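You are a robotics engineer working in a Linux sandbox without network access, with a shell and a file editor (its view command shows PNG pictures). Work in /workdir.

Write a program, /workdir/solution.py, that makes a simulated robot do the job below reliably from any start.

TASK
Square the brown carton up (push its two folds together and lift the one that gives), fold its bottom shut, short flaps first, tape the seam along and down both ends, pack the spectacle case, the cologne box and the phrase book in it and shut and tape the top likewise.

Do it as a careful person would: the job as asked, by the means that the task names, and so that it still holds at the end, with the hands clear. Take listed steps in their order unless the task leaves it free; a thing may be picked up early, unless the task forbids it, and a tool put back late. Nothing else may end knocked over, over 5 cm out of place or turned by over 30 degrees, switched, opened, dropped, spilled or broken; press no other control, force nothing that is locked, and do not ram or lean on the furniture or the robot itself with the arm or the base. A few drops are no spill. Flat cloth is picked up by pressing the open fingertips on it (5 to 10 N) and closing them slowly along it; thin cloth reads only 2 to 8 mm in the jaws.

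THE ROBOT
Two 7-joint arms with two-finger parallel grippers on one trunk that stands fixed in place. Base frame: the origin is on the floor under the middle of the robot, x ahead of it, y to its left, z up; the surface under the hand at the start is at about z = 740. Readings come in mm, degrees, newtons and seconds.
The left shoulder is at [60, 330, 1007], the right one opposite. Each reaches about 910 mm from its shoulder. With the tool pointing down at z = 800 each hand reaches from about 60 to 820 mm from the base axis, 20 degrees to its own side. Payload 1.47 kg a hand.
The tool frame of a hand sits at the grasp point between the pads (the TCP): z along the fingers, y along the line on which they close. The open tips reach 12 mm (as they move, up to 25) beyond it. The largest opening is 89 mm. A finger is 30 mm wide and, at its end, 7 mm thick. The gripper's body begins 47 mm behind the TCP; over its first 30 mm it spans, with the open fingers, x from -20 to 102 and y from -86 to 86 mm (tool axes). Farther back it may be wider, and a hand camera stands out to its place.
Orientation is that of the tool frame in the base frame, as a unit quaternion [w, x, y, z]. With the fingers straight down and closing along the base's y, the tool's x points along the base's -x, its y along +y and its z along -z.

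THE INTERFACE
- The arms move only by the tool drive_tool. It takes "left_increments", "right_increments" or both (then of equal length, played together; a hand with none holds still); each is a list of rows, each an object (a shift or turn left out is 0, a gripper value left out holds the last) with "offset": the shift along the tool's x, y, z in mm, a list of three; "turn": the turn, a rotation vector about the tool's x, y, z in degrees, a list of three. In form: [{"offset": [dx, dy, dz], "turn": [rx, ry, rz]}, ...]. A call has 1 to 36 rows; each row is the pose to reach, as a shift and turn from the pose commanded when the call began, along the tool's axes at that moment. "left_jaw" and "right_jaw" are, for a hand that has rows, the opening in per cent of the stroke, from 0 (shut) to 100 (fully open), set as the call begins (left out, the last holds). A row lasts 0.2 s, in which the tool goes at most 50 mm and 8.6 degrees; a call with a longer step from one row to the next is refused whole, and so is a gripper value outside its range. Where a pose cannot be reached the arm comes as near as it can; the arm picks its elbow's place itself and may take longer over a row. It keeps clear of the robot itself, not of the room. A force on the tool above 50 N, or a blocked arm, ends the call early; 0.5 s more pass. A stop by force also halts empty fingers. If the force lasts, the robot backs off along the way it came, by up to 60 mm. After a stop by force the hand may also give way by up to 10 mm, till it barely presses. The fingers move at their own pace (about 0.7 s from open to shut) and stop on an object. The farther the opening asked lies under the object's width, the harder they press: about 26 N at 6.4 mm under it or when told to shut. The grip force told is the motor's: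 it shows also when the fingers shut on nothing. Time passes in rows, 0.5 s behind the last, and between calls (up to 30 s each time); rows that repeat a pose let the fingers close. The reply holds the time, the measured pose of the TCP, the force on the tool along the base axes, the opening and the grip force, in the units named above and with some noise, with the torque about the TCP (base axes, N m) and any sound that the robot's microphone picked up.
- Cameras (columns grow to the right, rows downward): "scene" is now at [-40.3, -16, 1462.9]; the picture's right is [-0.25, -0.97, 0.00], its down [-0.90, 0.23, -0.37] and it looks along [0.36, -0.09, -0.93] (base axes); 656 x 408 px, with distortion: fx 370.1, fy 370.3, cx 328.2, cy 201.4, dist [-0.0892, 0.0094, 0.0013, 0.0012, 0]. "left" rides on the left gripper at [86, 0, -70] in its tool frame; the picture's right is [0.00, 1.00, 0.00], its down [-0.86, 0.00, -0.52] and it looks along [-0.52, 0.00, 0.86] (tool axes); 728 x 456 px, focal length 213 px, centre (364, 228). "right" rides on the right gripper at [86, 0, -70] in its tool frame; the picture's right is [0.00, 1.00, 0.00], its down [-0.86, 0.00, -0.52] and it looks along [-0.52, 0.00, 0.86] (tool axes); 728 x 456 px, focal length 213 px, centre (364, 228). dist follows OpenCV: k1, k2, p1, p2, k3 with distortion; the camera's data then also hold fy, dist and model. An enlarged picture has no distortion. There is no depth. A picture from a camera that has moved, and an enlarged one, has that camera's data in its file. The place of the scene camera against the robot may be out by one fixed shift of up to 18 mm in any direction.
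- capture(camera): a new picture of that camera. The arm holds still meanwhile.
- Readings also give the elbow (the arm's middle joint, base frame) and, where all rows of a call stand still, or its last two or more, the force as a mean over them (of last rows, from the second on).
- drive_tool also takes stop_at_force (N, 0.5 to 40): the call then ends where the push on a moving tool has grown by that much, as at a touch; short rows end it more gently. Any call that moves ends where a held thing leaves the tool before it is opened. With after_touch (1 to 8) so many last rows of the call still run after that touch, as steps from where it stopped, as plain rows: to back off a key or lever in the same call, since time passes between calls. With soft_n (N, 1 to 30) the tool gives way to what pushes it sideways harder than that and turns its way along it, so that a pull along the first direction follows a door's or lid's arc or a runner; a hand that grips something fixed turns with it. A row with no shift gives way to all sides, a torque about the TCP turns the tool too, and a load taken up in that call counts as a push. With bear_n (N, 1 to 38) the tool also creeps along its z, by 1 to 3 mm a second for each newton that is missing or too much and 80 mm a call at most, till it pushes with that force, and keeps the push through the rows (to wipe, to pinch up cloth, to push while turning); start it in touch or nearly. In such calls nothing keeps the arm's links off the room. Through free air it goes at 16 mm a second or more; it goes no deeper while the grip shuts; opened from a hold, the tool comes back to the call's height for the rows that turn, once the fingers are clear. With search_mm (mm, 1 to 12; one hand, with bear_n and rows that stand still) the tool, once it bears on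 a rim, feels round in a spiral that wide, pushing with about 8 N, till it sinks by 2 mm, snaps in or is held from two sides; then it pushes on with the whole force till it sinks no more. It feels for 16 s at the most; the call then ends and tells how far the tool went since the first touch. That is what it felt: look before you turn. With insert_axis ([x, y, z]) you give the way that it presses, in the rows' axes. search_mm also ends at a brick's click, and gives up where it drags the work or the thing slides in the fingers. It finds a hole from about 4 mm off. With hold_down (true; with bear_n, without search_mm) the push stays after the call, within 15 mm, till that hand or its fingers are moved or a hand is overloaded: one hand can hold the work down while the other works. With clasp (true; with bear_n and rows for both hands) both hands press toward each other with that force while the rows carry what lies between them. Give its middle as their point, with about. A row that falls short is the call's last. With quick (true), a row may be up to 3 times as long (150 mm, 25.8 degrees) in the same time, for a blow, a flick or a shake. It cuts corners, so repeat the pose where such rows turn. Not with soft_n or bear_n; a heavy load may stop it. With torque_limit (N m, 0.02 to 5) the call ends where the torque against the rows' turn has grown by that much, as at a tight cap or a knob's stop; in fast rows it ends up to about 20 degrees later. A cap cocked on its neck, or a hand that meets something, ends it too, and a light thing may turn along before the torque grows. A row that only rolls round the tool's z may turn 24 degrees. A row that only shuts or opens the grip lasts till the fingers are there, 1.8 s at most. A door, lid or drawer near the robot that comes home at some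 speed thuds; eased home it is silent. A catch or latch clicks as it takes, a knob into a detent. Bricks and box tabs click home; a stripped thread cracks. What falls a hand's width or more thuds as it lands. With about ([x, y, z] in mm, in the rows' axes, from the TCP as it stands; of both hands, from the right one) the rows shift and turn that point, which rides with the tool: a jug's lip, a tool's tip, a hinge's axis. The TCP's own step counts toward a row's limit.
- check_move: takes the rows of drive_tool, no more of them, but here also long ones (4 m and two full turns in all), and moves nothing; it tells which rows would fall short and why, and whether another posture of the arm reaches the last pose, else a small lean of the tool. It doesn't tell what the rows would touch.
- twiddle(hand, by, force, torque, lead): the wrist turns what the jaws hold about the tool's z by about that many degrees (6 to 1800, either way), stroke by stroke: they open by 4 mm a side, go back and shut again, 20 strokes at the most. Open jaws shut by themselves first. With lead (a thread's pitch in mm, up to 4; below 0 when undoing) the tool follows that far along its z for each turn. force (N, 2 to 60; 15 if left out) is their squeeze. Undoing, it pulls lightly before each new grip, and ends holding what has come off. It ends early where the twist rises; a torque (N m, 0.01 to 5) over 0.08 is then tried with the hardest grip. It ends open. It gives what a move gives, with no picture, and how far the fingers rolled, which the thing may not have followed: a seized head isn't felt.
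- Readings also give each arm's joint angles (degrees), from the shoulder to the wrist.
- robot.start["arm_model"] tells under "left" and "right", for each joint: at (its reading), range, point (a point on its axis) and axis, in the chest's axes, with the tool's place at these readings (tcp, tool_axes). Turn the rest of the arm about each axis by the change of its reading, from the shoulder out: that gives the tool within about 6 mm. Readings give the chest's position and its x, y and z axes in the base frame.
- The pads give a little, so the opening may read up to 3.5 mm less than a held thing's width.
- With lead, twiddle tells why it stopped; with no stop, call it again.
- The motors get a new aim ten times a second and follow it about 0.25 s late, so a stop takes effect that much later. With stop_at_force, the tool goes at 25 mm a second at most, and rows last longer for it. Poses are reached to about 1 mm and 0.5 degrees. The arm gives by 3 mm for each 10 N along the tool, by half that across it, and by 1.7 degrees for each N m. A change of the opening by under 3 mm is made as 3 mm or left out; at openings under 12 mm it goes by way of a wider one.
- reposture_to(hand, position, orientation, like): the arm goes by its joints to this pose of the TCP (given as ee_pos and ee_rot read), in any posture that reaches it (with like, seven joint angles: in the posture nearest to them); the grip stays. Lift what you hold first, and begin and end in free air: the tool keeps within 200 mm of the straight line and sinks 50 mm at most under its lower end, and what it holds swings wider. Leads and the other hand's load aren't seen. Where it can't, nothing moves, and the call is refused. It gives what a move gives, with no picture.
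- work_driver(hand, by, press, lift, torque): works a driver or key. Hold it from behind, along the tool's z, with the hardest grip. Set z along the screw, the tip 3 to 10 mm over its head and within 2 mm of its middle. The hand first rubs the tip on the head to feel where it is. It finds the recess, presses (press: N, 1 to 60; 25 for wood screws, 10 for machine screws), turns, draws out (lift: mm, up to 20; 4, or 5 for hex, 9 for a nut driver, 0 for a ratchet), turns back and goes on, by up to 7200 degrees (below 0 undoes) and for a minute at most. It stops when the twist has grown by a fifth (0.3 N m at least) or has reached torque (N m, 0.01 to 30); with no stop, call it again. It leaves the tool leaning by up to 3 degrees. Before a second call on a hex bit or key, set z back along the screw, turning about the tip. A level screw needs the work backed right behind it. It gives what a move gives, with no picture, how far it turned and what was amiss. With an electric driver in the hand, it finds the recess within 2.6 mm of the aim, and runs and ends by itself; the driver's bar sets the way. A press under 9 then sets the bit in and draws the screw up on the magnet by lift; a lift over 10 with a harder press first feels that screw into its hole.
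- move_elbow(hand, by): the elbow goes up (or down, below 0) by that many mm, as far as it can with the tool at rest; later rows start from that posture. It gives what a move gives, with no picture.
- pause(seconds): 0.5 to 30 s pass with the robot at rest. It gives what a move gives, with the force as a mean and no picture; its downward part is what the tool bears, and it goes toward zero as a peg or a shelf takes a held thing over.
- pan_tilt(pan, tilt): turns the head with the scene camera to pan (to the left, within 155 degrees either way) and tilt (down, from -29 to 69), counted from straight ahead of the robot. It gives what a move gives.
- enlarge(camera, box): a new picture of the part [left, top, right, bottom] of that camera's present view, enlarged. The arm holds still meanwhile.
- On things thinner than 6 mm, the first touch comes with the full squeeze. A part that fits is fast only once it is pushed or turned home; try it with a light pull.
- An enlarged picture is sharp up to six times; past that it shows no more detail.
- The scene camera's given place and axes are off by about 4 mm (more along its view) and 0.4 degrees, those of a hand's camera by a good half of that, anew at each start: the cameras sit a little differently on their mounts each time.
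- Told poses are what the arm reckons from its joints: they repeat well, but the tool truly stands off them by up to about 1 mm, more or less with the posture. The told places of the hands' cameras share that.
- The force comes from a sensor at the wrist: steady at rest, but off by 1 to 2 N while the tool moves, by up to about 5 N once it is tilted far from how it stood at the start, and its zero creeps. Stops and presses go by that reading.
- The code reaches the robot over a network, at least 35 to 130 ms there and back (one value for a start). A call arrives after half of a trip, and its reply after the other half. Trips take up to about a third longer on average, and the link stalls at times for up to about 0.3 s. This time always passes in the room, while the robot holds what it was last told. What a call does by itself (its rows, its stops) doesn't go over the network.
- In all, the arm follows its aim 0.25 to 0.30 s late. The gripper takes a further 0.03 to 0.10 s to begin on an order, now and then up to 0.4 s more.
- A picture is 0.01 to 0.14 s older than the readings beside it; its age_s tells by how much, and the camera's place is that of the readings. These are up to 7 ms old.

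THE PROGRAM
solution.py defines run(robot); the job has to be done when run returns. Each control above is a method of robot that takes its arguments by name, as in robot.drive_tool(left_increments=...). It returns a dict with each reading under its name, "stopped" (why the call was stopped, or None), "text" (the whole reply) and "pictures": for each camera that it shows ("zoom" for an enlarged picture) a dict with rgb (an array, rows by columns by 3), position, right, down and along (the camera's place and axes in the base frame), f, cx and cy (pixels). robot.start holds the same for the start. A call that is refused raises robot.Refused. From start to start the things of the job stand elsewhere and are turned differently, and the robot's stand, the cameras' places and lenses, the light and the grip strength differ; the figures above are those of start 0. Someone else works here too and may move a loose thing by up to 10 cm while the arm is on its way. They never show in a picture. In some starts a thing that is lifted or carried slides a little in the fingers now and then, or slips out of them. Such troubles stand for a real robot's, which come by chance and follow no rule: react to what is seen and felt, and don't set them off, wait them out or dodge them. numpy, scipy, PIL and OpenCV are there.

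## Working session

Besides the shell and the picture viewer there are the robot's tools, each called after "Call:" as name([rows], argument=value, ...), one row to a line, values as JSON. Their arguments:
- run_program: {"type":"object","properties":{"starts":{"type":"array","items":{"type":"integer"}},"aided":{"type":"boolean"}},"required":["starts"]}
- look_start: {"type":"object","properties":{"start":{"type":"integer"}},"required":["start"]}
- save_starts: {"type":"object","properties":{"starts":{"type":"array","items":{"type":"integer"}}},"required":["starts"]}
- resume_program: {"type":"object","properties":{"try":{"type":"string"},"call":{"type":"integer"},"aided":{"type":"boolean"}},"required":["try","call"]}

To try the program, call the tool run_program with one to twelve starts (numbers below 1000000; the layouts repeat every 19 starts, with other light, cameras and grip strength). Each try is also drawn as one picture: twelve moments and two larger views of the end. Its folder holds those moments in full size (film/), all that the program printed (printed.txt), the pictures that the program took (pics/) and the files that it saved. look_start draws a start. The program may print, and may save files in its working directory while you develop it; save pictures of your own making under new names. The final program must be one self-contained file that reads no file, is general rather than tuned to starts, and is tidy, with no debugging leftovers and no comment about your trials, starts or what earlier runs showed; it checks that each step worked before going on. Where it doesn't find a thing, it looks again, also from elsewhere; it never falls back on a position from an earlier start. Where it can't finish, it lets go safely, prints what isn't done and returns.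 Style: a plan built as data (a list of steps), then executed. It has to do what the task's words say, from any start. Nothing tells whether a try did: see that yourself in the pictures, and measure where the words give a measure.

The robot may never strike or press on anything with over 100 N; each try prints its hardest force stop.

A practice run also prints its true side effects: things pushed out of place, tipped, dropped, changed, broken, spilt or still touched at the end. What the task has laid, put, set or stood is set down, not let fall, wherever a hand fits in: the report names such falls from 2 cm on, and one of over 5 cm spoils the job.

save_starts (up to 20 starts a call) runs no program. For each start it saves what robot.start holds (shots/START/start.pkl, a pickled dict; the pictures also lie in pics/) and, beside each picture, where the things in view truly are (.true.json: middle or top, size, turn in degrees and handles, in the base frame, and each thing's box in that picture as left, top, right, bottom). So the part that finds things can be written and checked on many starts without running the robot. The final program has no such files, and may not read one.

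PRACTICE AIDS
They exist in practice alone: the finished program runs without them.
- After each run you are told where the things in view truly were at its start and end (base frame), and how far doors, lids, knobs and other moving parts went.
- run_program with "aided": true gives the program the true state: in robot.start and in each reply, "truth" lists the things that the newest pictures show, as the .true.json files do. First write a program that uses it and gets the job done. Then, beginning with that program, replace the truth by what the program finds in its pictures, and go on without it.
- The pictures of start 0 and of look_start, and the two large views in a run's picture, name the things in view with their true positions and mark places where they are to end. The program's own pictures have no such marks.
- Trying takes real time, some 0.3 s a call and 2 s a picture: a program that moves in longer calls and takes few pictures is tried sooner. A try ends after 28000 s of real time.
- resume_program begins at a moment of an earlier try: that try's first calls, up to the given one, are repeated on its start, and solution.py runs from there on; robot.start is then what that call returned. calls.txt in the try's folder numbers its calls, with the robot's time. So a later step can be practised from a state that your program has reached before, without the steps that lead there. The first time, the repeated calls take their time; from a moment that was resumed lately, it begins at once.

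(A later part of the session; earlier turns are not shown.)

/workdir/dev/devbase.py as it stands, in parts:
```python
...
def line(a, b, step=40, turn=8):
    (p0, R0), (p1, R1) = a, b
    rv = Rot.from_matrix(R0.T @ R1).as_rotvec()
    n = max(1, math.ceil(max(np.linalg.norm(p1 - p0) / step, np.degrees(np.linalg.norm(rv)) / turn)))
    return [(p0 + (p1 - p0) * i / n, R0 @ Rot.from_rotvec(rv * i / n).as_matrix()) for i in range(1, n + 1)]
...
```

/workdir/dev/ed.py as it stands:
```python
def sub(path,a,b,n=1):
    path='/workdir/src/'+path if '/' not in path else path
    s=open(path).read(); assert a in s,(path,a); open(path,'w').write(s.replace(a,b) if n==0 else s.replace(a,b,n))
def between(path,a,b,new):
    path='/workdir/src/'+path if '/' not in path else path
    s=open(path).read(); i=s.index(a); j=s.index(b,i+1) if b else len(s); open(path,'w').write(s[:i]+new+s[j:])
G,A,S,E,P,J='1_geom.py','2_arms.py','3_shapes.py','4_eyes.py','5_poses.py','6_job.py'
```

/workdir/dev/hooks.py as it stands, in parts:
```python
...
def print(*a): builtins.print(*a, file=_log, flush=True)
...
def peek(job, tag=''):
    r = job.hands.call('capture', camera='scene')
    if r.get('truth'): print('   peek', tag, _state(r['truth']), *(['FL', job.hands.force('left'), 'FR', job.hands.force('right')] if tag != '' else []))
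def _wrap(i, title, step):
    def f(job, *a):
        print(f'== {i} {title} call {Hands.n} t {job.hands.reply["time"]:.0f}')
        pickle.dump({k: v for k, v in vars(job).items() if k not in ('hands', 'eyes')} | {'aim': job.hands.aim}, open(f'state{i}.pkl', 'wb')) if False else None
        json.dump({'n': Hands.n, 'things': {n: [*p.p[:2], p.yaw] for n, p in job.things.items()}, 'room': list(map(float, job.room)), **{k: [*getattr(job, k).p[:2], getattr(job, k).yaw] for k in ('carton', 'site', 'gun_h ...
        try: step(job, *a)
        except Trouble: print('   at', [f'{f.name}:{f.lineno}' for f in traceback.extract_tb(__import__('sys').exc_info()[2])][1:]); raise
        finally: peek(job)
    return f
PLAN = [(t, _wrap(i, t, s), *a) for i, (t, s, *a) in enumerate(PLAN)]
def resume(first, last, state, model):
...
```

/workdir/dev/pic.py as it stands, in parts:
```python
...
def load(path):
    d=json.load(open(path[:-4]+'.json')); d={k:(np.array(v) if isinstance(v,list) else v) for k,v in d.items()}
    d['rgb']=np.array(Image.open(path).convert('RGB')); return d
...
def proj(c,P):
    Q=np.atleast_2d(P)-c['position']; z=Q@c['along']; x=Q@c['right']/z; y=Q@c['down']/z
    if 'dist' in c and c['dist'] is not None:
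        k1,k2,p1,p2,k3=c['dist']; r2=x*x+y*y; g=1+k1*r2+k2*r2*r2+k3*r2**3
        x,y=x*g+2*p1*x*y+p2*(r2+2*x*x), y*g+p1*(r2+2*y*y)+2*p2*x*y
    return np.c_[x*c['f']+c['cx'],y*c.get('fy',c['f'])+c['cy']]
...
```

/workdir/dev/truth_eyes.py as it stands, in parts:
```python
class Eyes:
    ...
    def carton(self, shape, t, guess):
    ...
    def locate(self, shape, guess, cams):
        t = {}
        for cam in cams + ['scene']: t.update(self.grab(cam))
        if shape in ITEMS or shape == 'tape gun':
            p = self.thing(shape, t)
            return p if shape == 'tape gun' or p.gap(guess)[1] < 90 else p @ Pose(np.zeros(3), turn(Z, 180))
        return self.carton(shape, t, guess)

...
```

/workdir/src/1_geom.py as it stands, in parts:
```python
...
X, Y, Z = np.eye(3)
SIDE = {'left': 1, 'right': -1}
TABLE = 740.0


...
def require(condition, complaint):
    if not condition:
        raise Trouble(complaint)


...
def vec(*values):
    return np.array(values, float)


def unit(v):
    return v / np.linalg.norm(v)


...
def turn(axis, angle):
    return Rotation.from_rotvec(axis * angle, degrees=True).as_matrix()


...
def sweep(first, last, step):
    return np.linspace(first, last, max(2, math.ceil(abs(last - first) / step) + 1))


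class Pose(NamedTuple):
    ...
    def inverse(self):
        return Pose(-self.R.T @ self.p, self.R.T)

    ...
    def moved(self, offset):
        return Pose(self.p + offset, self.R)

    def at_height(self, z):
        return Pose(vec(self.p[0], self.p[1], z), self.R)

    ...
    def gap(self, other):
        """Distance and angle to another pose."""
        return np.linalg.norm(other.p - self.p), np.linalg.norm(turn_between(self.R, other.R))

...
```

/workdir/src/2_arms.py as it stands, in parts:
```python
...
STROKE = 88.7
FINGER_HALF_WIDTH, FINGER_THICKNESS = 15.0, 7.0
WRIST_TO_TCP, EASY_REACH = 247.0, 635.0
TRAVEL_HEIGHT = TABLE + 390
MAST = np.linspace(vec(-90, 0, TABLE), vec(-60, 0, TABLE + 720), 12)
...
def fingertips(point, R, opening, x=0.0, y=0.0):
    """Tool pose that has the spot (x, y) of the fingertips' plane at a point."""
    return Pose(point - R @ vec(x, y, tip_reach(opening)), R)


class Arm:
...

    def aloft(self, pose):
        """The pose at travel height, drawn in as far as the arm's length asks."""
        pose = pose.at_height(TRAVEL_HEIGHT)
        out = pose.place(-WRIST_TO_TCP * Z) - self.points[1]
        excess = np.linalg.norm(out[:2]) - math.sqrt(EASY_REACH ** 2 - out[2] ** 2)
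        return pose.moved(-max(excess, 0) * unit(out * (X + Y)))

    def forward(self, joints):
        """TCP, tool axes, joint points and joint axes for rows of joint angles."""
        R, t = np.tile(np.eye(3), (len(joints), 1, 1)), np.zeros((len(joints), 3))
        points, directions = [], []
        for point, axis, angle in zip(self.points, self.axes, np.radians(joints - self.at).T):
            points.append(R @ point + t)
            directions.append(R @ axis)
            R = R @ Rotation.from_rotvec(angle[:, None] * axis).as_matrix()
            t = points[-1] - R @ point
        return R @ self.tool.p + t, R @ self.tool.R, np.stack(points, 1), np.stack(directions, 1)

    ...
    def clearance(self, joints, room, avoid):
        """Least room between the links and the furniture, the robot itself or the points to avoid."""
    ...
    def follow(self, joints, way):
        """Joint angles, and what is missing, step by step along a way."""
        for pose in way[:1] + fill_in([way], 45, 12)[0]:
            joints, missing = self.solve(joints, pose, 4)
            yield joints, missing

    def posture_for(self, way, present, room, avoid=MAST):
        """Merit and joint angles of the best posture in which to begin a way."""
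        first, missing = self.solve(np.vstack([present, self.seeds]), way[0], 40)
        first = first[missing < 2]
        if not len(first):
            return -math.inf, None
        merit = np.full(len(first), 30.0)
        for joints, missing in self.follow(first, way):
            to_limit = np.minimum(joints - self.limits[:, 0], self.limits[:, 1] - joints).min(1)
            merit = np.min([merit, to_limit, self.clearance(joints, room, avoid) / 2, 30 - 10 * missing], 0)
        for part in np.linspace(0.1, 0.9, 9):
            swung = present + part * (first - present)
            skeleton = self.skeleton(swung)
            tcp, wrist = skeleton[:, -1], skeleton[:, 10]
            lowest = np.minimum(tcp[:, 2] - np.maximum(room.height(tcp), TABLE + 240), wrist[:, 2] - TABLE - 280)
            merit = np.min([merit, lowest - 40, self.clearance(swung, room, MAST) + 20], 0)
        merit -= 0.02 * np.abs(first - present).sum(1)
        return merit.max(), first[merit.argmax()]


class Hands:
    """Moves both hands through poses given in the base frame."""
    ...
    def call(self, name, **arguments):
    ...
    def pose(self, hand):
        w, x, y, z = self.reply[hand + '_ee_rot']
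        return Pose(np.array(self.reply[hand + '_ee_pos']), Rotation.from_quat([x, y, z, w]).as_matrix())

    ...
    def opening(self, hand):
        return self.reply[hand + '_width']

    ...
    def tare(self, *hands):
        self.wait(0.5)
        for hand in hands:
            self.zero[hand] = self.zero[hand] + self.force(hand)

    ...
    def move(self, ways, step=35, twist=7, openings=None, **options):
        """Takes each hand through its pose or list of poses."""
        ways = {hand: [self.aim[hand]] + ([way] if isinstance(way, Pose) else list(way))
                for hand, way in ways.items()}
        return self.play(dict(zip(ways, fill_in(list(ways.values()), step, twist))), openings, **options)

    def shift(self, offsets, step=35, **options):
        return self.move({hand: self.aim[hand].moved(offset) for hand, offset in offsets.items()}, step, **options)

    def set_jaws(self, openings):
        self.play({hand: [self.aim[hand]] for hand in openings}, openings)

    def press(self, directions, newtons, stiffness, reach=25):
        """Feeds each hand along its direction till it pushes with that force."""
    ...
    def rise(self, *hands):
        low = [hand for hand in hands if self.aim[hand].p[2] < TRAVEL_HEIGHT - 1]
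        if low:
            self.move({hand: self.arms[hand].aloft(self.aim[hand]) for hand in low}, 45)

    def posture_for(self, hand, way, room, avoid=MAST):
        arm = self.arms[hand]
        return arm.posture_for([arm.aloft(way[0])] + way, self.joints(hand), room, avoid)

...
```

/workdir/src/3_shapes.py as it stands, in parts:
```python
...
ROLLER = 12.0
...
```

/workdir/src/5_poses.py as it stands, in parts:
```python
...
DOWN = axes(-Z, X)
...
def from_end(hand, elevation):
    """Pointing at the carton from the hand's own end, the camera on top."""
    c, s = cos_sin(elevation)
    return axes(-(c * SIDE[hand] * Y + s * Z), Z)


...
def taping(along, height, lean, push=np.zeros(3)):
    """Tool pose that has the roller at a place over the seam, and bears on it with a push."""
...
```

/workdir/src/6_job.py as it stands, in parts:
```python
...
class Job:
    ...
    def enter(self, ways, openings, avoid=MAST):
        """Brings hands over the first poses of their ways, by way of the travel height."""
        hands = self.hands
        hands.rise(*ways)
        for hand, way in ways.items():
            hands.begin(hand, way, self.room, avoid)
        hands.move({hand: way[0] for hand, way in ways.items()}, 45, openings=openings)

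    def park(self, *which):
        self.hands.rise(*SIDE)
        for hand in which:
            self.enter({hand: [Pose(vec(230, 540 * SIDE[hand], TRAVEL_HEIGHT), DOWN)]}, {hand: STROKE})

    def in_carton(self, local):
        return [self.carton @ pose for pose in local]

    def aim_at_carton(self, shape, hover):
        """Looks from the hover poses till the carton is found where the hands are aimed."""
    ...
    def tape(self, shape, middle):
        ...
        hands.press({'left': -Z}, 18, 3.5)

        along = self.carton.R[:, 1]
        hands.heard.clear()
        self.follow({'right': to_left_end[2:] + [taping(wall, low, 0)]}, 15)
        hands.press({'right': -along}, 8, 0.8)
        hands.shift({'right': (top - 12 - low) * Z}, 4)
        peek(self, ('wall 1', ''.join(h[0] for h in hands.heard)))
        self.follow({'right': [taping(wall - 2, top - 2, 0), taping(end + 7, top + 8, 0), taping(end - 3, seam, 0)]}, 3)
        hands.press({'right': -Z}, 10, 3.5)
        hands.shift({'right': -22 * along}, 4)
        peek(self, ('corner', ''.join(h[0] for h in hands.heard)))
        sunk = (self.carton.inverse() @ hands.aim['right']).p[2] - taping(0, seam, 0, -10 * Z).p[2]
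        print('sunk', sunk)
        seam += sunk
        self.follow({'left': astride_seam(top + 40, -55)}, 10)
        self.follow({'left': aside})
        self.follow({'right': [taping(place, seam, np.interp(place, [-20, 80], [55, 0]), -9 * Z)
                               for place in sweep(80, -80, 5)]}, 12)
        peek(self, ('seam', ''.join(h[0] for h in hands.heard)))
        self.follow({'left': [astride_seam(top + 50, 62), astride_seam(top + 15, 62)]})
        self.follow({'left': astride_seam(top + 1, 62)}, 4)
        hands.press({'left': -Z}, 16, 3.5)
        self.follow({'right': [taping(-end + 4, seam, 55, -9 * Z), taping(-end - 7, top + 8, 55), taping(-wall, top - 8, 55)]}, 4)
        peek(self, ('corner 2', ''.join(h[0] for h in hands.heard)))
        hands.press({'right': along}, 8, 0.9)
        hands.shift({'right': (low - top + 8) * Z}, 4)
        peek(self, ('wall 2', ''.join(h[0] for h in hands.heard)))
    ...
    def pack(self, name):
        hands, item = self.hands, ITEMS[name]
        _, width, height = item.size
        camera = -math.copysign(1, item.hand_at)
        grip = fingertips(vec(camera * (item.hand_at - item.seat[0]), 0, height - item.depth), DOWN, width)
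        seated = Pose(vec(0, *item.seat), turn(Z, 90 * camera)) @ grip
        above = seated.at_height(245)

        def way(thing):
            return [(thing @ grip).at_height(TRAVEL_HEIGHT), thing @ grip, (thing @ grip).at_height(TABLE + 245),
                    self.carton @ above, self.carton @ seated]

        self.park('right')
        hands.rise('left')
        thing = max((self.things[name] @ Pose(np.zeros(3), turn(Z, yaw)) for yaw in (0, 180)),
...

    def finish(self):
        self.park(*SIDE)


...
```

```bash
cd /workdir/dev && python3 - <<'EOF'
from ed import *
between(J,"        self.follow({'right': [taping(wall - 2, top - 2, 0)","        sunk = ",'''        hands.shift({'right': (12 + ROLLER - 2) * Z}, 3)
        peek(self, ('up', len(hands.heard)))
        self.follow({'right': taping(end - 14, seam - 2, 0)}, 3)
        peek(self, ('in', len(hands.heard)))
        hands.press({'right': -Z}, 10, 3.5)
        peek(self, ('pressed', len(hands.heard)))
        hands.shift({'right': -16 * along}, 4)
        peek(self, ('corner', len(hands.heard)))
''')
between(J,"        self.follow({'right': [taping(place, seam","        peek(self, ('seam'",'''        for place in sweep(76, -80, 6):
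            self.follow({'right': taping(place, seam, np.interp(place, [-20, 80], [55, 0]), -9 * Z)}, 12); print(place, len(hands.heard))
''')
sub(A,"""        for joints, missing in self.follow(first, way):
            to_limit = np.minimum(joints - self.limits[:, 0], self.limits[:, 1] - joints).min(1)
            merit = np.min([merit, to_limit, self.clearance(joints, room, avoid) / 2, 30 - 10 * missing], 0)
""","""        for joints, missing in self.follow(first, way):
            to_limit = np.minimum(joints - self.limits[:, 0], self.limits[:, 1] - joints).min(1)
            merit = np.min([merit, to_limit, self.clearance(joints, room, MAST) / 2, 30 - 10 * missing], 0)
        merit = np.minimum(merit, self.clearance(joints, room, avoid) / 2)
""")
sub(A,"Merit and joint angles of the best posture in which to begin a way.","Merit and joint angles of the best posture in which to begin a way that ends clear of some points.")
EOF
cd .. && dev/build truth v from=33:5 to=6
```

```text
resume 033_start0 102
```

Call:
resume_program(try="033_start0", call=102, aided=true)

```text
start 0: the program ran to its end; ended at 325 s after 96 calls; force stops 0; side effects: none; picture: runs/038_start0/film.png
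truly, at the start (base frame, mm): brown carton middle [457.0, -149.0, 742.0], turned -78.0 degrees; spectacle case middle [381.0, 153.0, 757.0], turned 11.0 degrees; brown carton inside top [416.0, -158.0, 813.0], turned -78.0 degrees; cologne box middle [289.0, 31.0, 758.0], turned 62.0 degrees; phrase book middle [539.0, 101.0, 753.0], turned 25.0 degrees; brown carton back bottom flap middle [403.0, -303.0, 751.0], turned to 0.0 degrees (shut 90.0, open 0.0); brown carton back wall middle [485.0, -286.0, 751.0], turned to 178.0 degrees (shut 90.0, open 0.0); brown carton back top flap middle [568.0, -269.0, 751.0], turned to 0.0 degrees (shut 90.0, open 0.0); brown carton front bottom flap middle [375.0, -166.0, 742.0], turned to 0.0 degrees (shut 90.0, open 0.0); brown carton left bottom flap middle [372.0, -131.0, 748.0], turned to 0.0 degrees (shut 90.0, open 0.0); brown carton left wall middle [450.0, -115.0, 748.0], turned to 2.0 degrees (shut 90.0, open 0.0); brown carton front top flap middle [539.0, -132.0, 742.0], turned to 0.0 degrees (shut 90.0, open 0.0); red tape gun middle [462.0, -555.0, 769.0], turned -14.0 degrees; brown carton left top flap middle [528.0, -99.0, 748.0], turned to 0.0 degrees (shut 90.0, open 0.0); carton leaflet middle [762.0, -163.0, 873.0], turned -89.0 degrees
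truly, at the end (base frame, mm): brown carton middle [335.0, -257.0, 859.0], turned -92.0 degrees; spectacle case middle [381.0, 153.0, 757.0], turned 11.0 degrees; brown carton inside top [406.0, -259.0, 901.0], turned -92.0 degrees; cologne box middle [289.0, 31.0, 758.0], turned 62.0 degrees; phrase book middle [539.0, 101.0, 753.0], turned 25.0 degrees; brown carton front bottom flap middle [370.0, -258.0, 907.0], turned to 90.5 degrees (shut 90.0, open 0.0); red tape gun middle [463.0, -554.0, 769.0], turned -14.0 degrees; brown carton left bottom flap middle [407.0, -191.0, 900.0], turned to 95.7 degrees (shut 90.0, open 0.0); brown carton back bottom flap middle [442.0, -267.0, 907.0], turned to 90.5 degrees (shut 90.0, open 0.0); brown carton right bottom flap middle [405.0, -334.0, 900.0], turned to 95.6 degrees (shut 90.0, open 0.0); brown carton right wall middle [403.0, -369.0, 859.0], turned to 87.2 degrees (shut 90.0, open 0.0); brown carton right top flap middle [402.0, -369.0, 779.0], turned to 0.0 degrees (shut 90.0, open 0.0); brown carton front top flap middle [335.0, -257.0, 775.0], turned to 1.0 degrees (shut 90.0, open 0.0); brown carton back wall middle [478.0, -268.0, 859.0], turned to 92.8 degrees (shut 90.0, open 0.0); brown carton back top flap middle [478.0, -268.0, 775.0], turned to 0.1 degrees (shut 90.0, open 0.0)
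truly, parts that move: brown carton back bottom flap turns from 90 (shut) to 0 (open) degrees: 0 at the start, 0 to 90.5 on the way, 90.5 at the end; brown carton back wall turns from 90 (shut) to 0 (open) degrees: 178 at the start, 92.8 to 178 on the way, 92.8 at the end; brown carton back top flap turns from 90 (shut) to 0 (open) degrees: 0 at the start, 0 to 0.7 on the way, 0.1 at the end; brown carton front bottom flap turns from 90 (shut) to 0 (open) degrees: 0 at the start, 0 to 90.5 on the way, 90.5 at the end; brown carton left bottom flap turns from 90 (shut) to 0 (open) degrees: 0 at the start, 0 to 95.7 on the way, 95.7 at the end; brown carton left wall turns from 90 (shut) to 0 (open) degrees: 2 at the start, 2 to 87.2 on the way, 87.2 at the end; brown carton front top flap turns from 90 (shut) to 0 (open) degrees: 0 at the start, -0.4 to 1.3 on the way, 1 at the end; brown carton left top flap turns from 90 (shut) to 0 (open) degrees: 0 at the start, 0 to 0 on the way, 0 at the end
```

```bash
cd /workdir && dev/r 3 520 scene | sed 's/wall 8. 8. B 9. 9. //; s/ T . . . . / /' | grep -v "^   1[12][0-9] [lr] \["
```

```text
23:09:09
runs/038_start0
== 5 tape the bottom call 102 t 197
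   103 l [ 354.9 -250.1 1128.5] F [0.  1.  0.5] w 0.0
   103 r [ 459.1 -269.2 1130.3] F [0.7 0.4 0. ] w 0.0
   104 r q [ 20 -62 -42 142 -46  48  12] like [ 51 -90 -41 138 -74  81  29] merit -3
   105 r [ 404.2 -557.9  901.5] F [-0.1 -1.5  0.1] w 62.0
   106 l q [ 39  -4  28 117 -57  18  68] merit -9
   107 l [ 294.5 -238.5  986.2] F [-0.7  0.9  1.1] w 88.9
   130 l [ 405.9 -315.7  926.7] F [ 0.4  2.9 15.5] w 90.1
   131 l [ 405.9 -315.7  926.7] F [ 0.4  2.8 15.5] w 90.5
   132 l [ 405.8 -315.9  926.6] F [ 0.2  3.1 16.7] w 90.5
   133 r [ 415.4 -107.  1047.9] F [-0.   0.1  0.1] w 21.8
   134 r [ 415.3 -112.6 1048.2] F [0.3 3.1 0.3] w 21.8
   135 r [ 415.3 -117.6 1048.5] F [0.6 5.  0.1] w 21.8
   136 r [ 415.  -120.3 1048.6] F [ 0.5  6.5 -0.3] w 22.2
   137 >> heard: rip, rip
   137 r [ 414.9 -120.5 1093.9] F [ 0.6  6.  -0.7] w 22.2
   peek ('wall 1', 'rr') 90 90 [334, -258, 860] -92 90 FL [ 0.8 -1.5 16. ] FR [ 0.6  6.  -0.7]
   139 r [ 415.5 -122.7 1117.3] F [0.5 2.4 3.8] w 21.8
   peek ('up', 3) 90 90 [334, -257, 859] -92 90 FL [ 0.3  0.9 16. ] FR [0.5 2.4 3.8]
   141 r [ 414.5 -132.8 1119.1] F [-0.2  2.8  8.6] w 21.8
   peek ('in', 3) 90 90 [334, -257, 859] -92 90 FL [ 0.2  1.  16. ] FR [-0.2  2.8  8.6]
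   peek ('pressed', 3) 90 90 [334, -257, 859] -92 90 FL [ 0.2  1.  16. ] FR [-0.2  2.8  8.6]
   144 r [ 414.  -149.6 1118.6] F [0.1 1.2 8.9] w 21.8
   peek ('corner', 4) 90 90 [334, -257, 859] -92 90 FL [ 0.3  0.9 16. ] FR [0.1 1.2 8.9]
sunk 0.34163912536575936
   146 >> stopped in row 4 (left hand): the held thing left the tool; the commanded pose is now the measured one
   146 l [ 403.7 -315.1  947. ] F [0.1 0.3 0.1] w 88.9
   147 l [ 403.1 -315.2  968.2] F [ 0.   0.2 -0.1] w 88.9
   147 r [ 414.3 -149.4 1118.4] F [-0.1 -0.2  8.1] w 21.8
   148 l [ 295.5 -235.7  986.6] F [-0.1  0.   0.1] w 88.9
   149 r [ 414.  -158.3 1119.5] F [-0.   0.5  8. ] w 21.8
76.0 4
   150 r [ 413.9 -176.2 1121. ] F [0.2 1.  7.6] w 21.8
70.0 4
   151 r [ 413.4 -194.5 1121.3] F [0.3 1.2 8.3] w 21.8
64.0 5
   152 r [ 412.8 -212.8 1120.9] F [-0.   1.3  9.1] w 21.8
58.0 5
   153 r [ 411.6 -230.7 1120. ] F [0.3 1.1 8.9] w 21.8
52.0 6
   154 r [ 411.3 -249.  1118. ] F [0.3 0.6 8.1] w 21.8
46.0 6
   155 r [ 410.2 -266.8 1115.6] F [0.5 1.3 8. ] w 21.8
40.0 6
   156 r [ 409.5 -284.5 1112.3] F [0.6 1.1 7.3] w 21.8
34.0 7
   157 r [ 409.3 -302.4 1108.2] F [0.6 1.1 8.9] w 21.8
28.0 7
   158 r [ 408.5 -319.  1103.6] F [0.4 1.2 8.4] w 21.8
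22.0 7
   159 r [ 407.6 -336.2 1098.7] F [0.2 0.7 7.5] w 21.8
16.0 8
   160 r [ 407.2 -352.4 1092.4] F [0.6 1.2 8. ] w 21.8
10.0 8
   161 r [ 406.6 -368.7 1086.3] F [-0.2  0.8  8. ] w 21.8
4.0 8
   162 r [ 406.1 -384.5 1078.9] F [0.4 1.1 7.6] w 21.8
-2.0 9
   163 r [ 405.6 -399.6 1071.4] F [0.6 1.1 8.2] w 21.8
-8.0 9
   164 r [ 404.7 -414.6 1063.1] F [0.6 1.3 8.4] w 21.8
-14.0 9
   165 r [ 404.2 -428.6 1054.3] F [0.6 1.4 8.4] w 21.8
-20.0 10
   166 r [ 403.8 -434.7 1054.2] F [1.  1.2 8.4] w 21.8
-26.0 10
   167 r [ 403.8 -439.9 1054.4] F [0.6 1.5 7.9] w 21.8
-32.0 10
   168 r [ 404.  -446.9 1054.4] F [0.3 0.7 8.7] w 21.8
-38.0 11
   169 r [ 403.  -452.8 1054.2] F [0.8 1.5 8.2] w 21.8
-44.0 11
   170 r [ 402.9 -458.6 1054.6] F [0.6 1.3 7.4] w 21.8
-50.0 11
   171 r [ 403.4 -464.5 1054.5] F [0.6 1.4 8.2] w 21.8
-56.0 12
   172 r [ 402.8 -470.6 1054.3] F [0.9 1.1 8. ] w 21.8
-62.0 12
   173 r [ 403.  -476.7 1054.1] F [0.6 1.  8.5] w 21.8
-68.0 12
   174 r [ 402.4 -482.9 1054.2] F [0.6 1.1 8.2] w 21.8
-74.0 13
   175 r [ 402.3 -488.9 1054.2] F [0.5 1.5 8.1] w 21.8
-80.0 13
   peek ('seam', 'rrrrrrrrrrrrr') 90 90 [335, -257, 859] -92 90 FL [0.  0.2 0. ] FR [0.5 1.5 8.1]
   177 l [ 407.5 -198.5  943.5] F [0.  0.2 0.2] w 88.9
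   178 l [ 407.6 -198.2  928.9] F [-0.1  0.2 -0.1] w 88.9
   179 l [ 407.5 -198.3  927.8] F [-0.7  1.   3.9] w 88.9
   180 l [ 407.4 -198.3  927.6] F [-0.4  2.3  8.1] w 89.3
   181 l [ 407.4 -198.3  927.5] F [-0.7  3.4 11.2] w 89.3
   182 l [ 407.7 -198.3  927.4] F [-1.3  4.8 14. ] w 89.3
   183 r [ 400.9 -524.7 1040. ] F [ 0.4 -1.1  0.6] w 21.8
   peek ('corner 2', 'rrrrrrrrrrrrrr') 90 90 [336, -257, 859] -92 90 FL [-0.9  4.5 14. ] FR [ 0.4 -1.1  0.6]
   185 r [ 400.9 -521.3 1040.4] F [ 0.1 -5.   1.2] w 21.8
   186 r [ 401.3 -519.3 1040.8] F [-0.5 -7.   1.5] w 22.2
   187 >> heard: rip, rip
   187 r [ 401.4 -518.9  990.3] F [-0.1 -7.   1.6] w 22.2
   peek ('wall 2', 'rrrrrrrrrrrrrrrrr') 90 90 [336, -257, 859] -92 90 FL [-0.8  4.7 14. ] FR [-0.1 -7.   1.6]
   189 r [ 402.2 -471.  1033.2] F [-0.7 -9.3  6.8] w 22.2
   peek ('cut', 'rrrrrrrrrrrrrrrrrs') 90 90 [336, -257, 859] -92 90 FL [-0.8  4.9 14.1] FR [-0.7 -9.3  6.8]
   191 r [ 394.6 -408.5 1134.4] F [ 0.3 -1.4  0.6] w 21.8
   192 l [ 406.8 -197.7  968.8] F [ 0.  -0.1  0. ] w 88.9
   193 l [ 295.7 -235.7  986.5] F [-0.2  0.   0. ] w 88.9
   194 r [ 403.9 -556.6  779.1] F [-0.  -2.3  1. ] w 21.8
   195 r [ 404.7 -556.3  771.4] F [-0.4 -2.4  2.9] w 21.8
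   196 r [ 404.8 -556.4  771.6] F [-0.3 -2.4  4.8] w 61.6
   197 r [ 405.5 -556.7  871.4] F [-0.2 -2.4  5. ] w 61.6
   peek  90 90 [335, -257, 859] -92 90
```

```bash
cd /workdir && cat > /tmp/x.py <<'EOF'
def run(robot):
    job=Job(robot); h=job.hands; h.aim={k:h.pose(k) for k in SIDE}
    job.park(*SIDE)
    ways={hand:[job.carton@fingertips(vec(0,SIDE[hand]*210,230),from_end(hand,25),88)] for hand in SIDE}
    job.enter(ways,dict.fromkeys(SIDE,STROKE))
    for hand in SIDE: h.call('capture',camera=hand)
    h.call('enlarge',camera='scene',box=[270,130,420,230])
EOF
python3 - <<'EOF'
import json
s=json.load(open('/workdir/runs/038_start0/state5.json')); print(s)
EOF
tail -1 runs/038*/calls.txt; dev/build truth from=38:5 extra=/tmp/x.py
```

```text
{'n': 102, 'things': {'spectacle case': [381.0, 153.0, 10.999999999999995], 'cologne box': [289.0, 31.0, 152.0], 'phrase book': [539.0, 101.0, 115.0], 'tape gun': [587.1523661089502, -637.940793686408, -13.999999999999998]}, 'room': [250.0, 650.0, 330.0], 'carton': [406.5, -260.0, 0.0], 'site': [405.0, -260.0, 0.0], 'gun_home': [587.1523661089502, -637.940793686408, -13.999999999999998]}
198 324.8 s capture
resume 038_start0 102
```

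Call:
resume_program(try="038_start0", call=198, aided=true)

```text
start 0: the program ran to its end; ended at 342 s after 11 calls; force stops 0; side effects: none; picture: runs/039_start0/film.png
truly, at the start (base frame, mm): brown carton middle [457.0, -149.0, 742.0], turned -78.0 degrees; spectacle case middle [381.0, 153.0, 757.0], turned 11.0 degrees; brown carton inside top [416.0, -158.0, 813.0], turned -78.0 degrees; cologne box middle [289.0, 31.0, 758.0], turned 62.0 degrees; phrase book middle [539.0, 101.0, 753.0], turned 25.0 degrees; brown carton back bottom flap middle [403.0, -303.0, 751.0], turned to 0.0 degrees (shut 90.0, open 0.0); brown carton back wall middle [485.0, -286.0, 751.0], turned to 178.0 degrees (shut 90.0, open 0.0); brown carton back top flap middle [568.0, -269.0, 751.0], turned to 0.0 degrees (shut 90.0, open 0.0); brown carton front bottom flap middle [375.0, -166.0, 742.0], turned to 0.0 degrees (shut 90.0, open 0.0); brown carton left bottom flap middle [372.0, -131.0, 748.0], turned to 0.0 degrees (shut 90.0, open 0.0); brown carton left wall middle [450.0, -115.0, 748.0], turned to 2.0 degrees (shut 90.0, open 0.0); brown carton front top flap middle [539.0, -132.0, 742.0], turned to 0.0 degrees (shut 90.0, open 0.0); red tape gun middle [462.0, -555.0, 769.0], turned -14.0 degrees; brown carton left top flap middle [528.0, -99.0, 748.0], turned to 0.0 degrees (shut 90.0, open 0.0); carton leaflet middle [762.0, -163.0, 873.0], turned -89.0 degrees
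truly, at the end (base frame, mm): brown carton middle [335.0, -257.0, 859.0], turned -92.0 degrees; spectacle case middle [381.0, 153.0, 757.0], turned 11.0 degrees; brown carton inside top [406.0, -259.0, 901.0], turned -92.0 degrees; cologne box middle [289.0, 31.0, 758.0], turned 62.0 degrees; phrase book middle [539.0, 101.0, 753.0], turned 25.0 degrees; brown carton right wall middle [403.0, -369.0, 859.0], turned to 87.2 degrees (shut 90.0, open 0.0); brown carton left wall middle [410.0, -156.0, 859.0], turned to 87.2 degrees (shut 90.0, open 0.0); brown carton right bottom flap middle [405.0, -334.0, 900.0], turned to 95.6 degrees (shut 90.0, open 0.0); brown carton left bottom flap middle [407.0, -191.0, 900.0], turned to 95.7 degrees (shut 90.0, open 0.0); brown carton right top flap middle [402.0, -369.0, 779.0], turned to 0.0 degrees (shut 90.0, open 0.0); brown carton back bottom flap middle [442.0, -267.0, 907.0], turned to 90.5 degrees (shut 90.0, open 0.0); brown carton left top flap middle [410.0, -156.0, 779.0], turned to 0.0 degrees (shut 90.0, open 0.0); brown carton front bottom flap middle [370.0, -258.0, 907.0], turned to 90.5 degrees (shut 90.0, open 0.0); red tape gun middle [463.0, -554.0, 769.0], turned -14.0 degrees; brown carton back wall middle [478.0, -268.0, 859.0], turned to 92.8 degrees (shut 90.0, open 0.0); brown carton back top flap middle [478.0, -268.0, 775.0], turned to 0.1 degrees (shut 90.0, open 0.0)
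truly, parts that move: brown carton back bottom flap turns from 90 (shut) to 0 (open) degrees: 0 at the start, 0 to 90.5 on the way, 90.5 at the end; brown carton back wall turns from 90 (shut) to 0 (open) degrees: 178 at the start, 92.8 to 178 on the way, 92.8 at the end; brown carton back top flap turns from 90 (shut) to 0 (open) degrees: 0 at the start, -0.5 to 1.2 on the way, 0.1 at the end; brown carton front bottom flap turns from 90 (shut) to 0 (open) degrees: 0 at the start, 0 to 90.5 on the way, 90.5 at the end; brown carton left bottom flap turns from 90 (shut) to 0 (open) degrees: 0 at the start, 0 to 95.7 on the way, 95.7 at the end; brown carton left wall turns from 90 (shut) to 0 (open) degrees: 2 at the start, 2 to 87.2 on the way, 87.2 at the end; brown carton front top flap turns from 90 (shut) to 0 (open) degrees: 0 at the start, -0.4 to 1.3 on the way, 1 at the end; brown carton left top flap turns from 90 (shut) to 0 (open) degrees: 0 at the start, 0 to 0 on the way, 0 at the end
```

```bash
cd /workdir && dev/r 2 728 | tail -3
```

```text
   106 r q [ 14 -54 -32 121 -27 105 -14] merit 28
   108 l q [120 -68 -67 133 -35  28 -26] merit 25
   109 r q [ 68 -63 -77  98   4 101 -86] like [ 71 -76 -70  98  -5 101 -76] merit 25
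```

View /tmp/s.png

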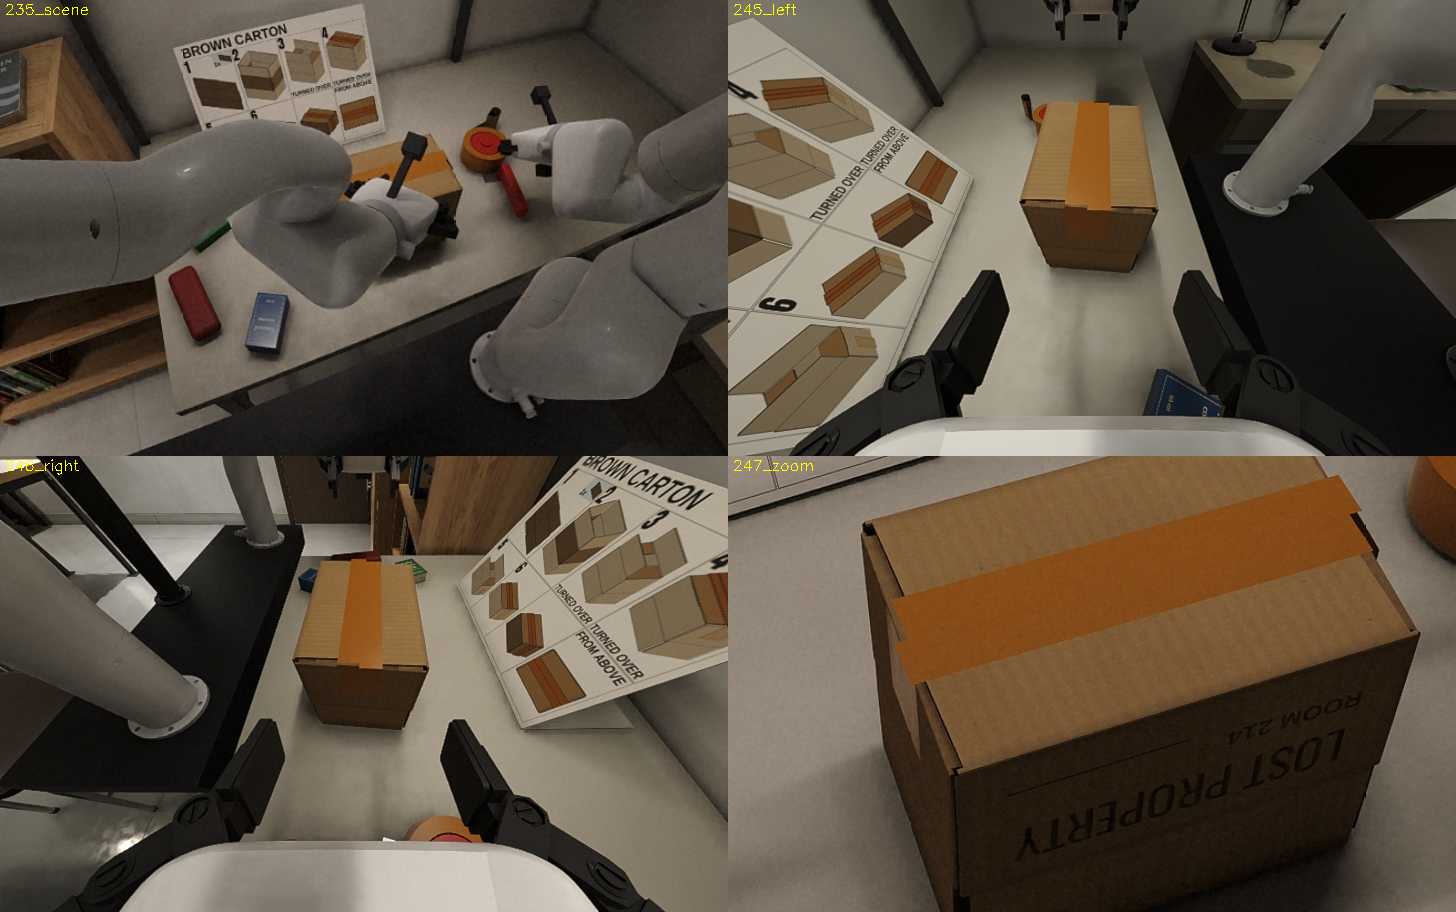

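```bash
cd /workdir && cat > dev/endview.py <<'EOF'
import sys; sys.path.insert(0,'/workdir/dev')
from pic import *
def endview(c,centre,yaw,side,top,s=0.4):
    a=np.radians(yaw); ex=np.array([np.cos(a),np.sin(a),0]); ey=np.array([-np.sin(a),np.cos(a),0])
    xs=np.arange(-85,85,s); zs=np.arange(top+10,top-110,-s)
    P=np.array([*centre,0])+side*109*ey+xs[None,:,None]*ex+zs[:,None,None]*np.array([0,0,1])
    uv=proj(c,P.reshape(-1,3)).reshape(*P.shape[:2],2).astype(np.float32)
    im=cv2.remap(c['rgb'],uv[...,0],uv[...,1],cv2.INTER_LINEAR); im=np.clip(im*(150/np.percentile(im[60:],90)),0,255).astype(np.uint8).copy()
    for d in range(0,100,10): cv2.line(im,(0,int((10+d)/s)),(12,int((10+d)/s)),(0,255,255),1)
    return im
if __name__=='__main__':
    import glob
    L=load(glob.glob('/workdir/runs/039*/pics/245_left.png')[0]); R=load(glob.glob('/workdir/runs/039*/pics/246_right.png')[0])
    Image.fromarray(np.hstack([endview(L,(406.5,-262.5),-2,1,909),endview(R,(406.5,-262.5),-2,-1,909)])).save('/tmp/s.png')
EOF
python3 dev/endview.py
```

```text
(no output)
```

View /tmp/s.png

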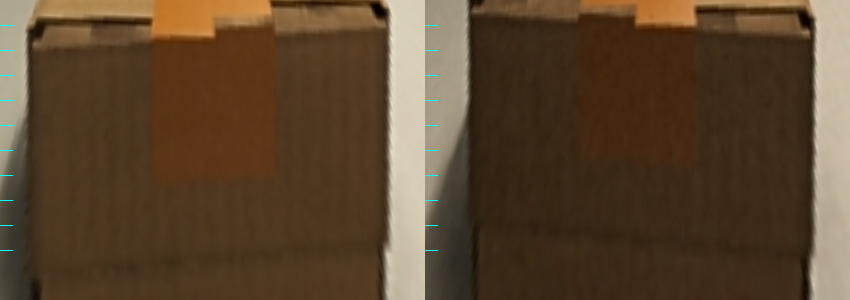

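```bash
cd /workdir/dev && python3 - <<'EOF'
from ed import *
between(J,"        for place in sweep(76","        peek(self, ('seam'",'''        self.follow({'right': [taping(place, seam, np.interp(place, [-20, 80], [55, 0]), -9 * Z)
                               for place in sweep(76, -80, 6)]}, 12)
''')
between(A,"    def aloft(","    def forward(",'''    def in_reach(self, pose):
        """The pose, drawn toward the shoulder as far as the arm's length asks."""
        out = pose.place(-WRIST_TO_TCP * Z) - self.points[1]
        reach = EASY_REACH + 50 * np.linalg.norm(np.cross(unit(out), pose.R[:, 2])) ** 2
        excess = np.linalg.norm(out[:2]) - math.sqrt(reach ** 2 - out[2] ** 2)
        return pose.moved(-max(excess, 0) * unit(out * (X + Y)))

    def aloft(self, pose):
        return self.in_reach(pose.at_height(TRAVEL_HEIGHT))

''')
sub(A,"247.0, 635.0","247.0, 625.0")
between(J,"        def way(thing):","    def finish",'''        def way(hand, thing):
            in_reach, at = hands.arms[hand].in_reach, thing @ grip
            return [in_reach(at.moved(110 * Z)), at.moved(45 * Z), at, at.moved(45 * Z),
                    in_reach(at.at_height(TABLE + 235)), self.carton @ above, self.carton @ seated]

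        hands.rise(*SIDE)
        hand, thing = max(((hand, self.things[name] @ Pose(np.zeros(3), turn(Z, yaw))) for hand in SIDE for yaw in (0, 180)),
                          key=lambda choice: hands.posture_for(choice[0], way(*choice), self.room)[0])
        self.park(OTHER[hand])
        self.enter({hand: way(hand, thing)}, {hand: width + 18})
        for _ in range(4):
            before, thing = thing, self.eyes.locate(name, thing, [hand])
            hands.move({hand: way(hand, thing)[0]})
            if before.gap(thing)[0] < 12:
                break
        self.things[name] = thing
        hands.tare(hand)
        hands.move({hand: way(hand, thing)[1:3]}, 15)
        hands.set_jaws({hand: width - 7})
        print('width', hands.opening(hand))
        require(abs(hands.opening(hand) - width) < 5, f'the {name} is not in the fingers')
        hands.holding.add(hand)
        hands.move({hand: way(hand, thing)[3:6]}, 22)
        self.aim_at_carton('flared', {hand: above})
        self.follow({hand: seated.moved(16 * Z)}, 15)
        self.follow({hand: seated.moved(-8 * Z)}, 1.5, stop_at_force=4)
        print('seated at', (self.carton.inverse() @ hands.pose(hand)).p - seated.p)
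        hands.holding.discard(hand)
        hands.set_jaws({hand: width + 7})
        self.follow({hand: above}, 15)

''')
sub(J,"above = seated.at_height(245)","above = seated.at_height(235)")
sub(G,"SIDE = {'left': 1, 'right': -1}\n","SIDE = {'left': 1, 'right': -1}\nOTHER = {'left': 'right', 'right': 'left'}\n")
between(J,"    def park(","    def in_carton",'''    def park(self, *which):
        self.hands.rise(*SIDE)
        for hand in which:
            rest = Pose(vec(230, 540 * SIDE[hand], TRAVEL_HEIGHT), DOWN)
            if self.hands.aim[hand].gap(rest)[0] > 10:
                self.enter({hand: [rest]}, {hand: STROKE})

''')
h=open('/workdir/dev/hooks.py').read()
i=h.index("        pickle.dump("); j=h.index("        try: step")
h=h[:i]+"        _save(job, i)\n"+h[j:]
h=h.replace("        finally: peek(job)\n","        finally: peek(job)\n        _save(job, i + 1)\n")
h=h.replace("def _wrap(","""def _save(job, i):
    json.dump({'n': Hands.n, 'things': {n: [*p.p[:2], p.yaw] for n, p in job.things.items()}, 'room': list(map(float, job.room)), **{k: [*getattr(job, k).p[:2], getattr(job, k).yaw] for k in ('carton', 'site', 'gun_home') if getattr(job, k) is not None}}, open(f'state{i}.json', 'w'))
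def _wrap(""")
open('/workdir/dev/hooks.py','w').write(h)
EOF
cd .. && python3 -c "
import json; s=json.load(open('runs/038_start0/state5.json')); s['n']=198; s['carton']=[406.5,-262.5,-2]; json.dump(s,open('runs/038_start0/state6.json','w'))"; dev/build truth from=38:6
```

```text
resume 038_start0 198
```

Call:
resume_program(try="038_start0", call=198, aided=true)

```text
start 0: the program ran to its end; ended at 558 s after 135 calls; force stops 0; side effects: lost carton left top is still touched; lost carton right top is still touched; lost carton back top is still touched; picture: runs/040_start0/film.png
truly, at the start (base frame, mm): brown carton middle [457.0, -149.0, 742.0], turned -78.0 degrees; spectacle case middle [381.0, 153.0, 757.0], turned 11.0 degrees; brown carton inside top [416.0, -158.0, 813.0], turned -78.0 degrees; cologne box middle [289.0, 31.0, 758.0], turned 62.0 degrees; phrase book middle [539.0, 101.0, 753.0], turned 25.0 degrees; brown carton back bottom flap middle [403.0, -303.0, 751.0], turned to 0.0 degrees (shut 90.0, open 0.0); brown carton back wall middle [485.0, -286.0, 751.0], turned to 178.0 degrees (shut 90.0, open 0.0); brown carton back top flap middle [568.0, -269.0, 751.0], turned to 0.0 degrees (shut 90.0, open 0.0); brown carton front bottom flap middle [375.0, -166.0, 742.0], turned to 0.0 degrees (shut 90.0, open 0.0); brown carton left bottom flap middle [372.0, -131.0, 748.0], turned to 0.0 degrees (shut 90.0, open 0.0); brown carton left wall middle [450.0, -115.0, 748.0], turned to 2.0 degrees (shut 90.0, open 0.0); brown carton front top flap middle [539.0, -132.0, 742.0], turned to 0.0 degrees (shut 90.0, open 0.0); red tape gun middle [462.0, -555.0, 769.0], turned -14.0 degrees; brown carton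 left top flap middle [528.0, -99.0, 748.0], turned to 0.0 degrees (shut 90.0, open 0.0); carton leaflet middle [762.0, -163.0, 873.0], turned -89.0 degrees
truly, at the end (base frame, mm): brown carton middle [479.0, -253.0, 790.0], turned -88.0 degrees; spectacle case middle [408.0, -260.0, 764.0], turned -88.0 degrees; cologne box middle [406.0, -211.0, 799.0], turned 3.0 degrees; phrase book middle [411.0, -313.0, 794.0], turned 3.0 degrees; brown carton back top flap middle [334.0, -266.0, 874.0], turned to -2.1 degrees (shut 90.0, open 0.0); brown carton left top flap middle [406.0, -187.0, 826.0], turned to 102.7 degrees (shut 90.0, open 0.0); brown carton right top flap middle [409.0, -332.0, 823.0], turned to 107.9 degrees (shut 90.0, open 0.0); brown carton front top flap middle [504.0, -252.0, 864.0], turned to -43.7 degrees (shut 90.0, open 0.0); brown carton front bottom flap middle [443.0, -255.0, 742.0], turned to 90.3 degrees (shut 90.0, open 0.0); brown carton back wall middle [336.0, -266.0, 790.0], turned to 92.7 degrees (shut 90.0, open 0.0); brown carton back bottom flap middle [371.0, -264.0, 742.0], turned to 90.3 degrees (shut 90.0, open 0.0); brown carton left bottom flap middle [406.0, -188.0, 746.0], turned to 89.9 degrees (shut 90.0, open 0.0); brown carton right bottom flap middle [409.0, -331.0, 746.0], turned to 89.9 degrees (shut 90.0, open 0.0); brown carton left wall middle [403.0, -153.0, 790.0], turned to 87.3 degrees (shut 90.0, open 0.0); brown carton right wall middle [412.0, -366.0, 790.0], turned to 87.3 degrees (shut 90.0, open 0.0); red tape gun middle [463.0, -554.0, 769.0], turned -14.0 degrees
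truly, parts that move: brown carton back bottom flap turns from 90 (shut) to 0 (open) degrees: 0 at the start, 0 to 90.5 on the way, 90.3 at the end; brown carton back wall turns from 90 (shut) to 0 (open) degrees: 178 at the start, 92.7 to 178 on the way, 92.7 at the end; brown carton back top flap turns from 90 (shut) to 0 (open) degrees: 0 at the start, -85.2 to 0.1 on the way, -2.1 at the end; brown carton front bottom flap turns from 90 (shut) to 0 (open) degrees: 0 at the start, 0 to 90.5 on the way, 90.3 at the end; brown carton left bottom flap turns from 90 (shut) to 0 (open) degrees: 0 at the start, 0 to 95.7 on the way, 89.9 at the end; brown carton left wall turns from 90 (shut) to 0 (open) degrees: 2 at the start, 2 to 87.3 on the way, 87.3 at the end; brown carton front top flap turns from 90 (shut) to 0 (open) degrees: 0 at the start, -88.1 to 1 on the way, -43.7 at the end; brown carton left top flap turns from 90 (shut) to 0 (open) degrees: 0 at the start, 0 to 102.7 on the way, 102.7 at the end
```

```bash
cd /workdir && dev/r
```

```text
23:20:41
runs/040_start0
== 6 lay it on its side call 198 t 325
   200 l q [ 66 -17 -15 135 -26   3 -34] merit 18
   201 r q [  22  -65  -47  142    7   60 -121] like [ 42 -87 -51 141 -22  63 -96] merit 16
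   peek  wall 87 87 B 94 94 90 90 T 0 0 0 0 [407, -258, 885] -90 180
== 7 stand it top up call 219 t 362
   221 l q [ 28 -19  26 136  21   4 -69] merit 5
   222 r q [  25  -65  -48  141    6   60 -122] like [ 43 -86 -52 140 -21  64 -97] merit 3
   peek  wall 87 87 B 93 92 90 ? T 0 0 0 0 [480, -259, 790] -91 90
== 8 spread the top flaps call 239 t 398
   241 l q [ -5  28  78  91 -16  50 -19] merit 28
   242 r q [ 70 -43 -57 113  -2  81 -72] merit 26
   peek  wall 87 87 B 93 92 90 90 T 0 0 -43 -42 [478, -255, 790] -88 90
== 9 pack the spectacle case call 252 t 418
   254 r q [ -8 -44 -24 122 -16  99 -29] merit 25
   256 l q [-10 -28  29 112  13  92  27] merit 21
width 53.8
seated at [ 0.1 -0.8  2. ]
   peek  wall 87 87 B 90 90 90 90 T 0 0 -43 -42 [478, -255, 790] -88 90
== 10 pack the cologne box call 272 t 453
   274 l q [ 20 -17  25 106   7  89  16] merit 18
width 55.0
seated at [ 0.5 -0.4 -0.8]
   peek  wall 87 87 B 90 90 90 90 T 0 0 -43 -42 [478, -255, 790] -88 90
== 11 pack the phrase book call 290 t 481
   292 l q [  0 -46 -27 121 -20 101 -23] merit 25
   294 r q [ 18  20  34  67 -11  95 -64] merit 14
width 58.1
seated at [ 0.3 -0.1  0.1]
   peek  wall 87 87 B 90 90 90 90 T 0 0 -43 -42 [478, -255, 790] -88 90
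== 12 fold the top shut call 310 t 519
   312 l q [ -10   16   52   89 -142  -48  110] merit 18
   313 r q [-14 -19   9 109   3  90  -6] merit 28
   peek short wall 87 87 B 90 90 90 90 T 94 91 -43 -42 [479, -253, 790] -88 90 FL [0.2 1.6 4.1] FR [ 0.8 -0.3  3.1]
   peek held wall 87 87 B 89 89 90 90 T 102 107 -43 -42 [479, -253, 790] -88 90 FL [ 0.1 -0.3  0. ] FR [-2.9  3.4 15.6]
   332 >> left hand out of reach, approached as far as the arm can: row 10 (row 10: the arm would meet the other arm; short by 9.0 mm and 0.0 degrees)
   at ['shut_top:673', 'follow:529', 'move:292', 'play:283', 'require:26']
   peek  wall 87 87 B 89 89 90 90 T 102 107 -43 -2 [479, -253, 790] -88 90
Could not fold the top shut: a pose is out of reach.
Not done: fold the top shut; tape the top; take the hands clear.
```

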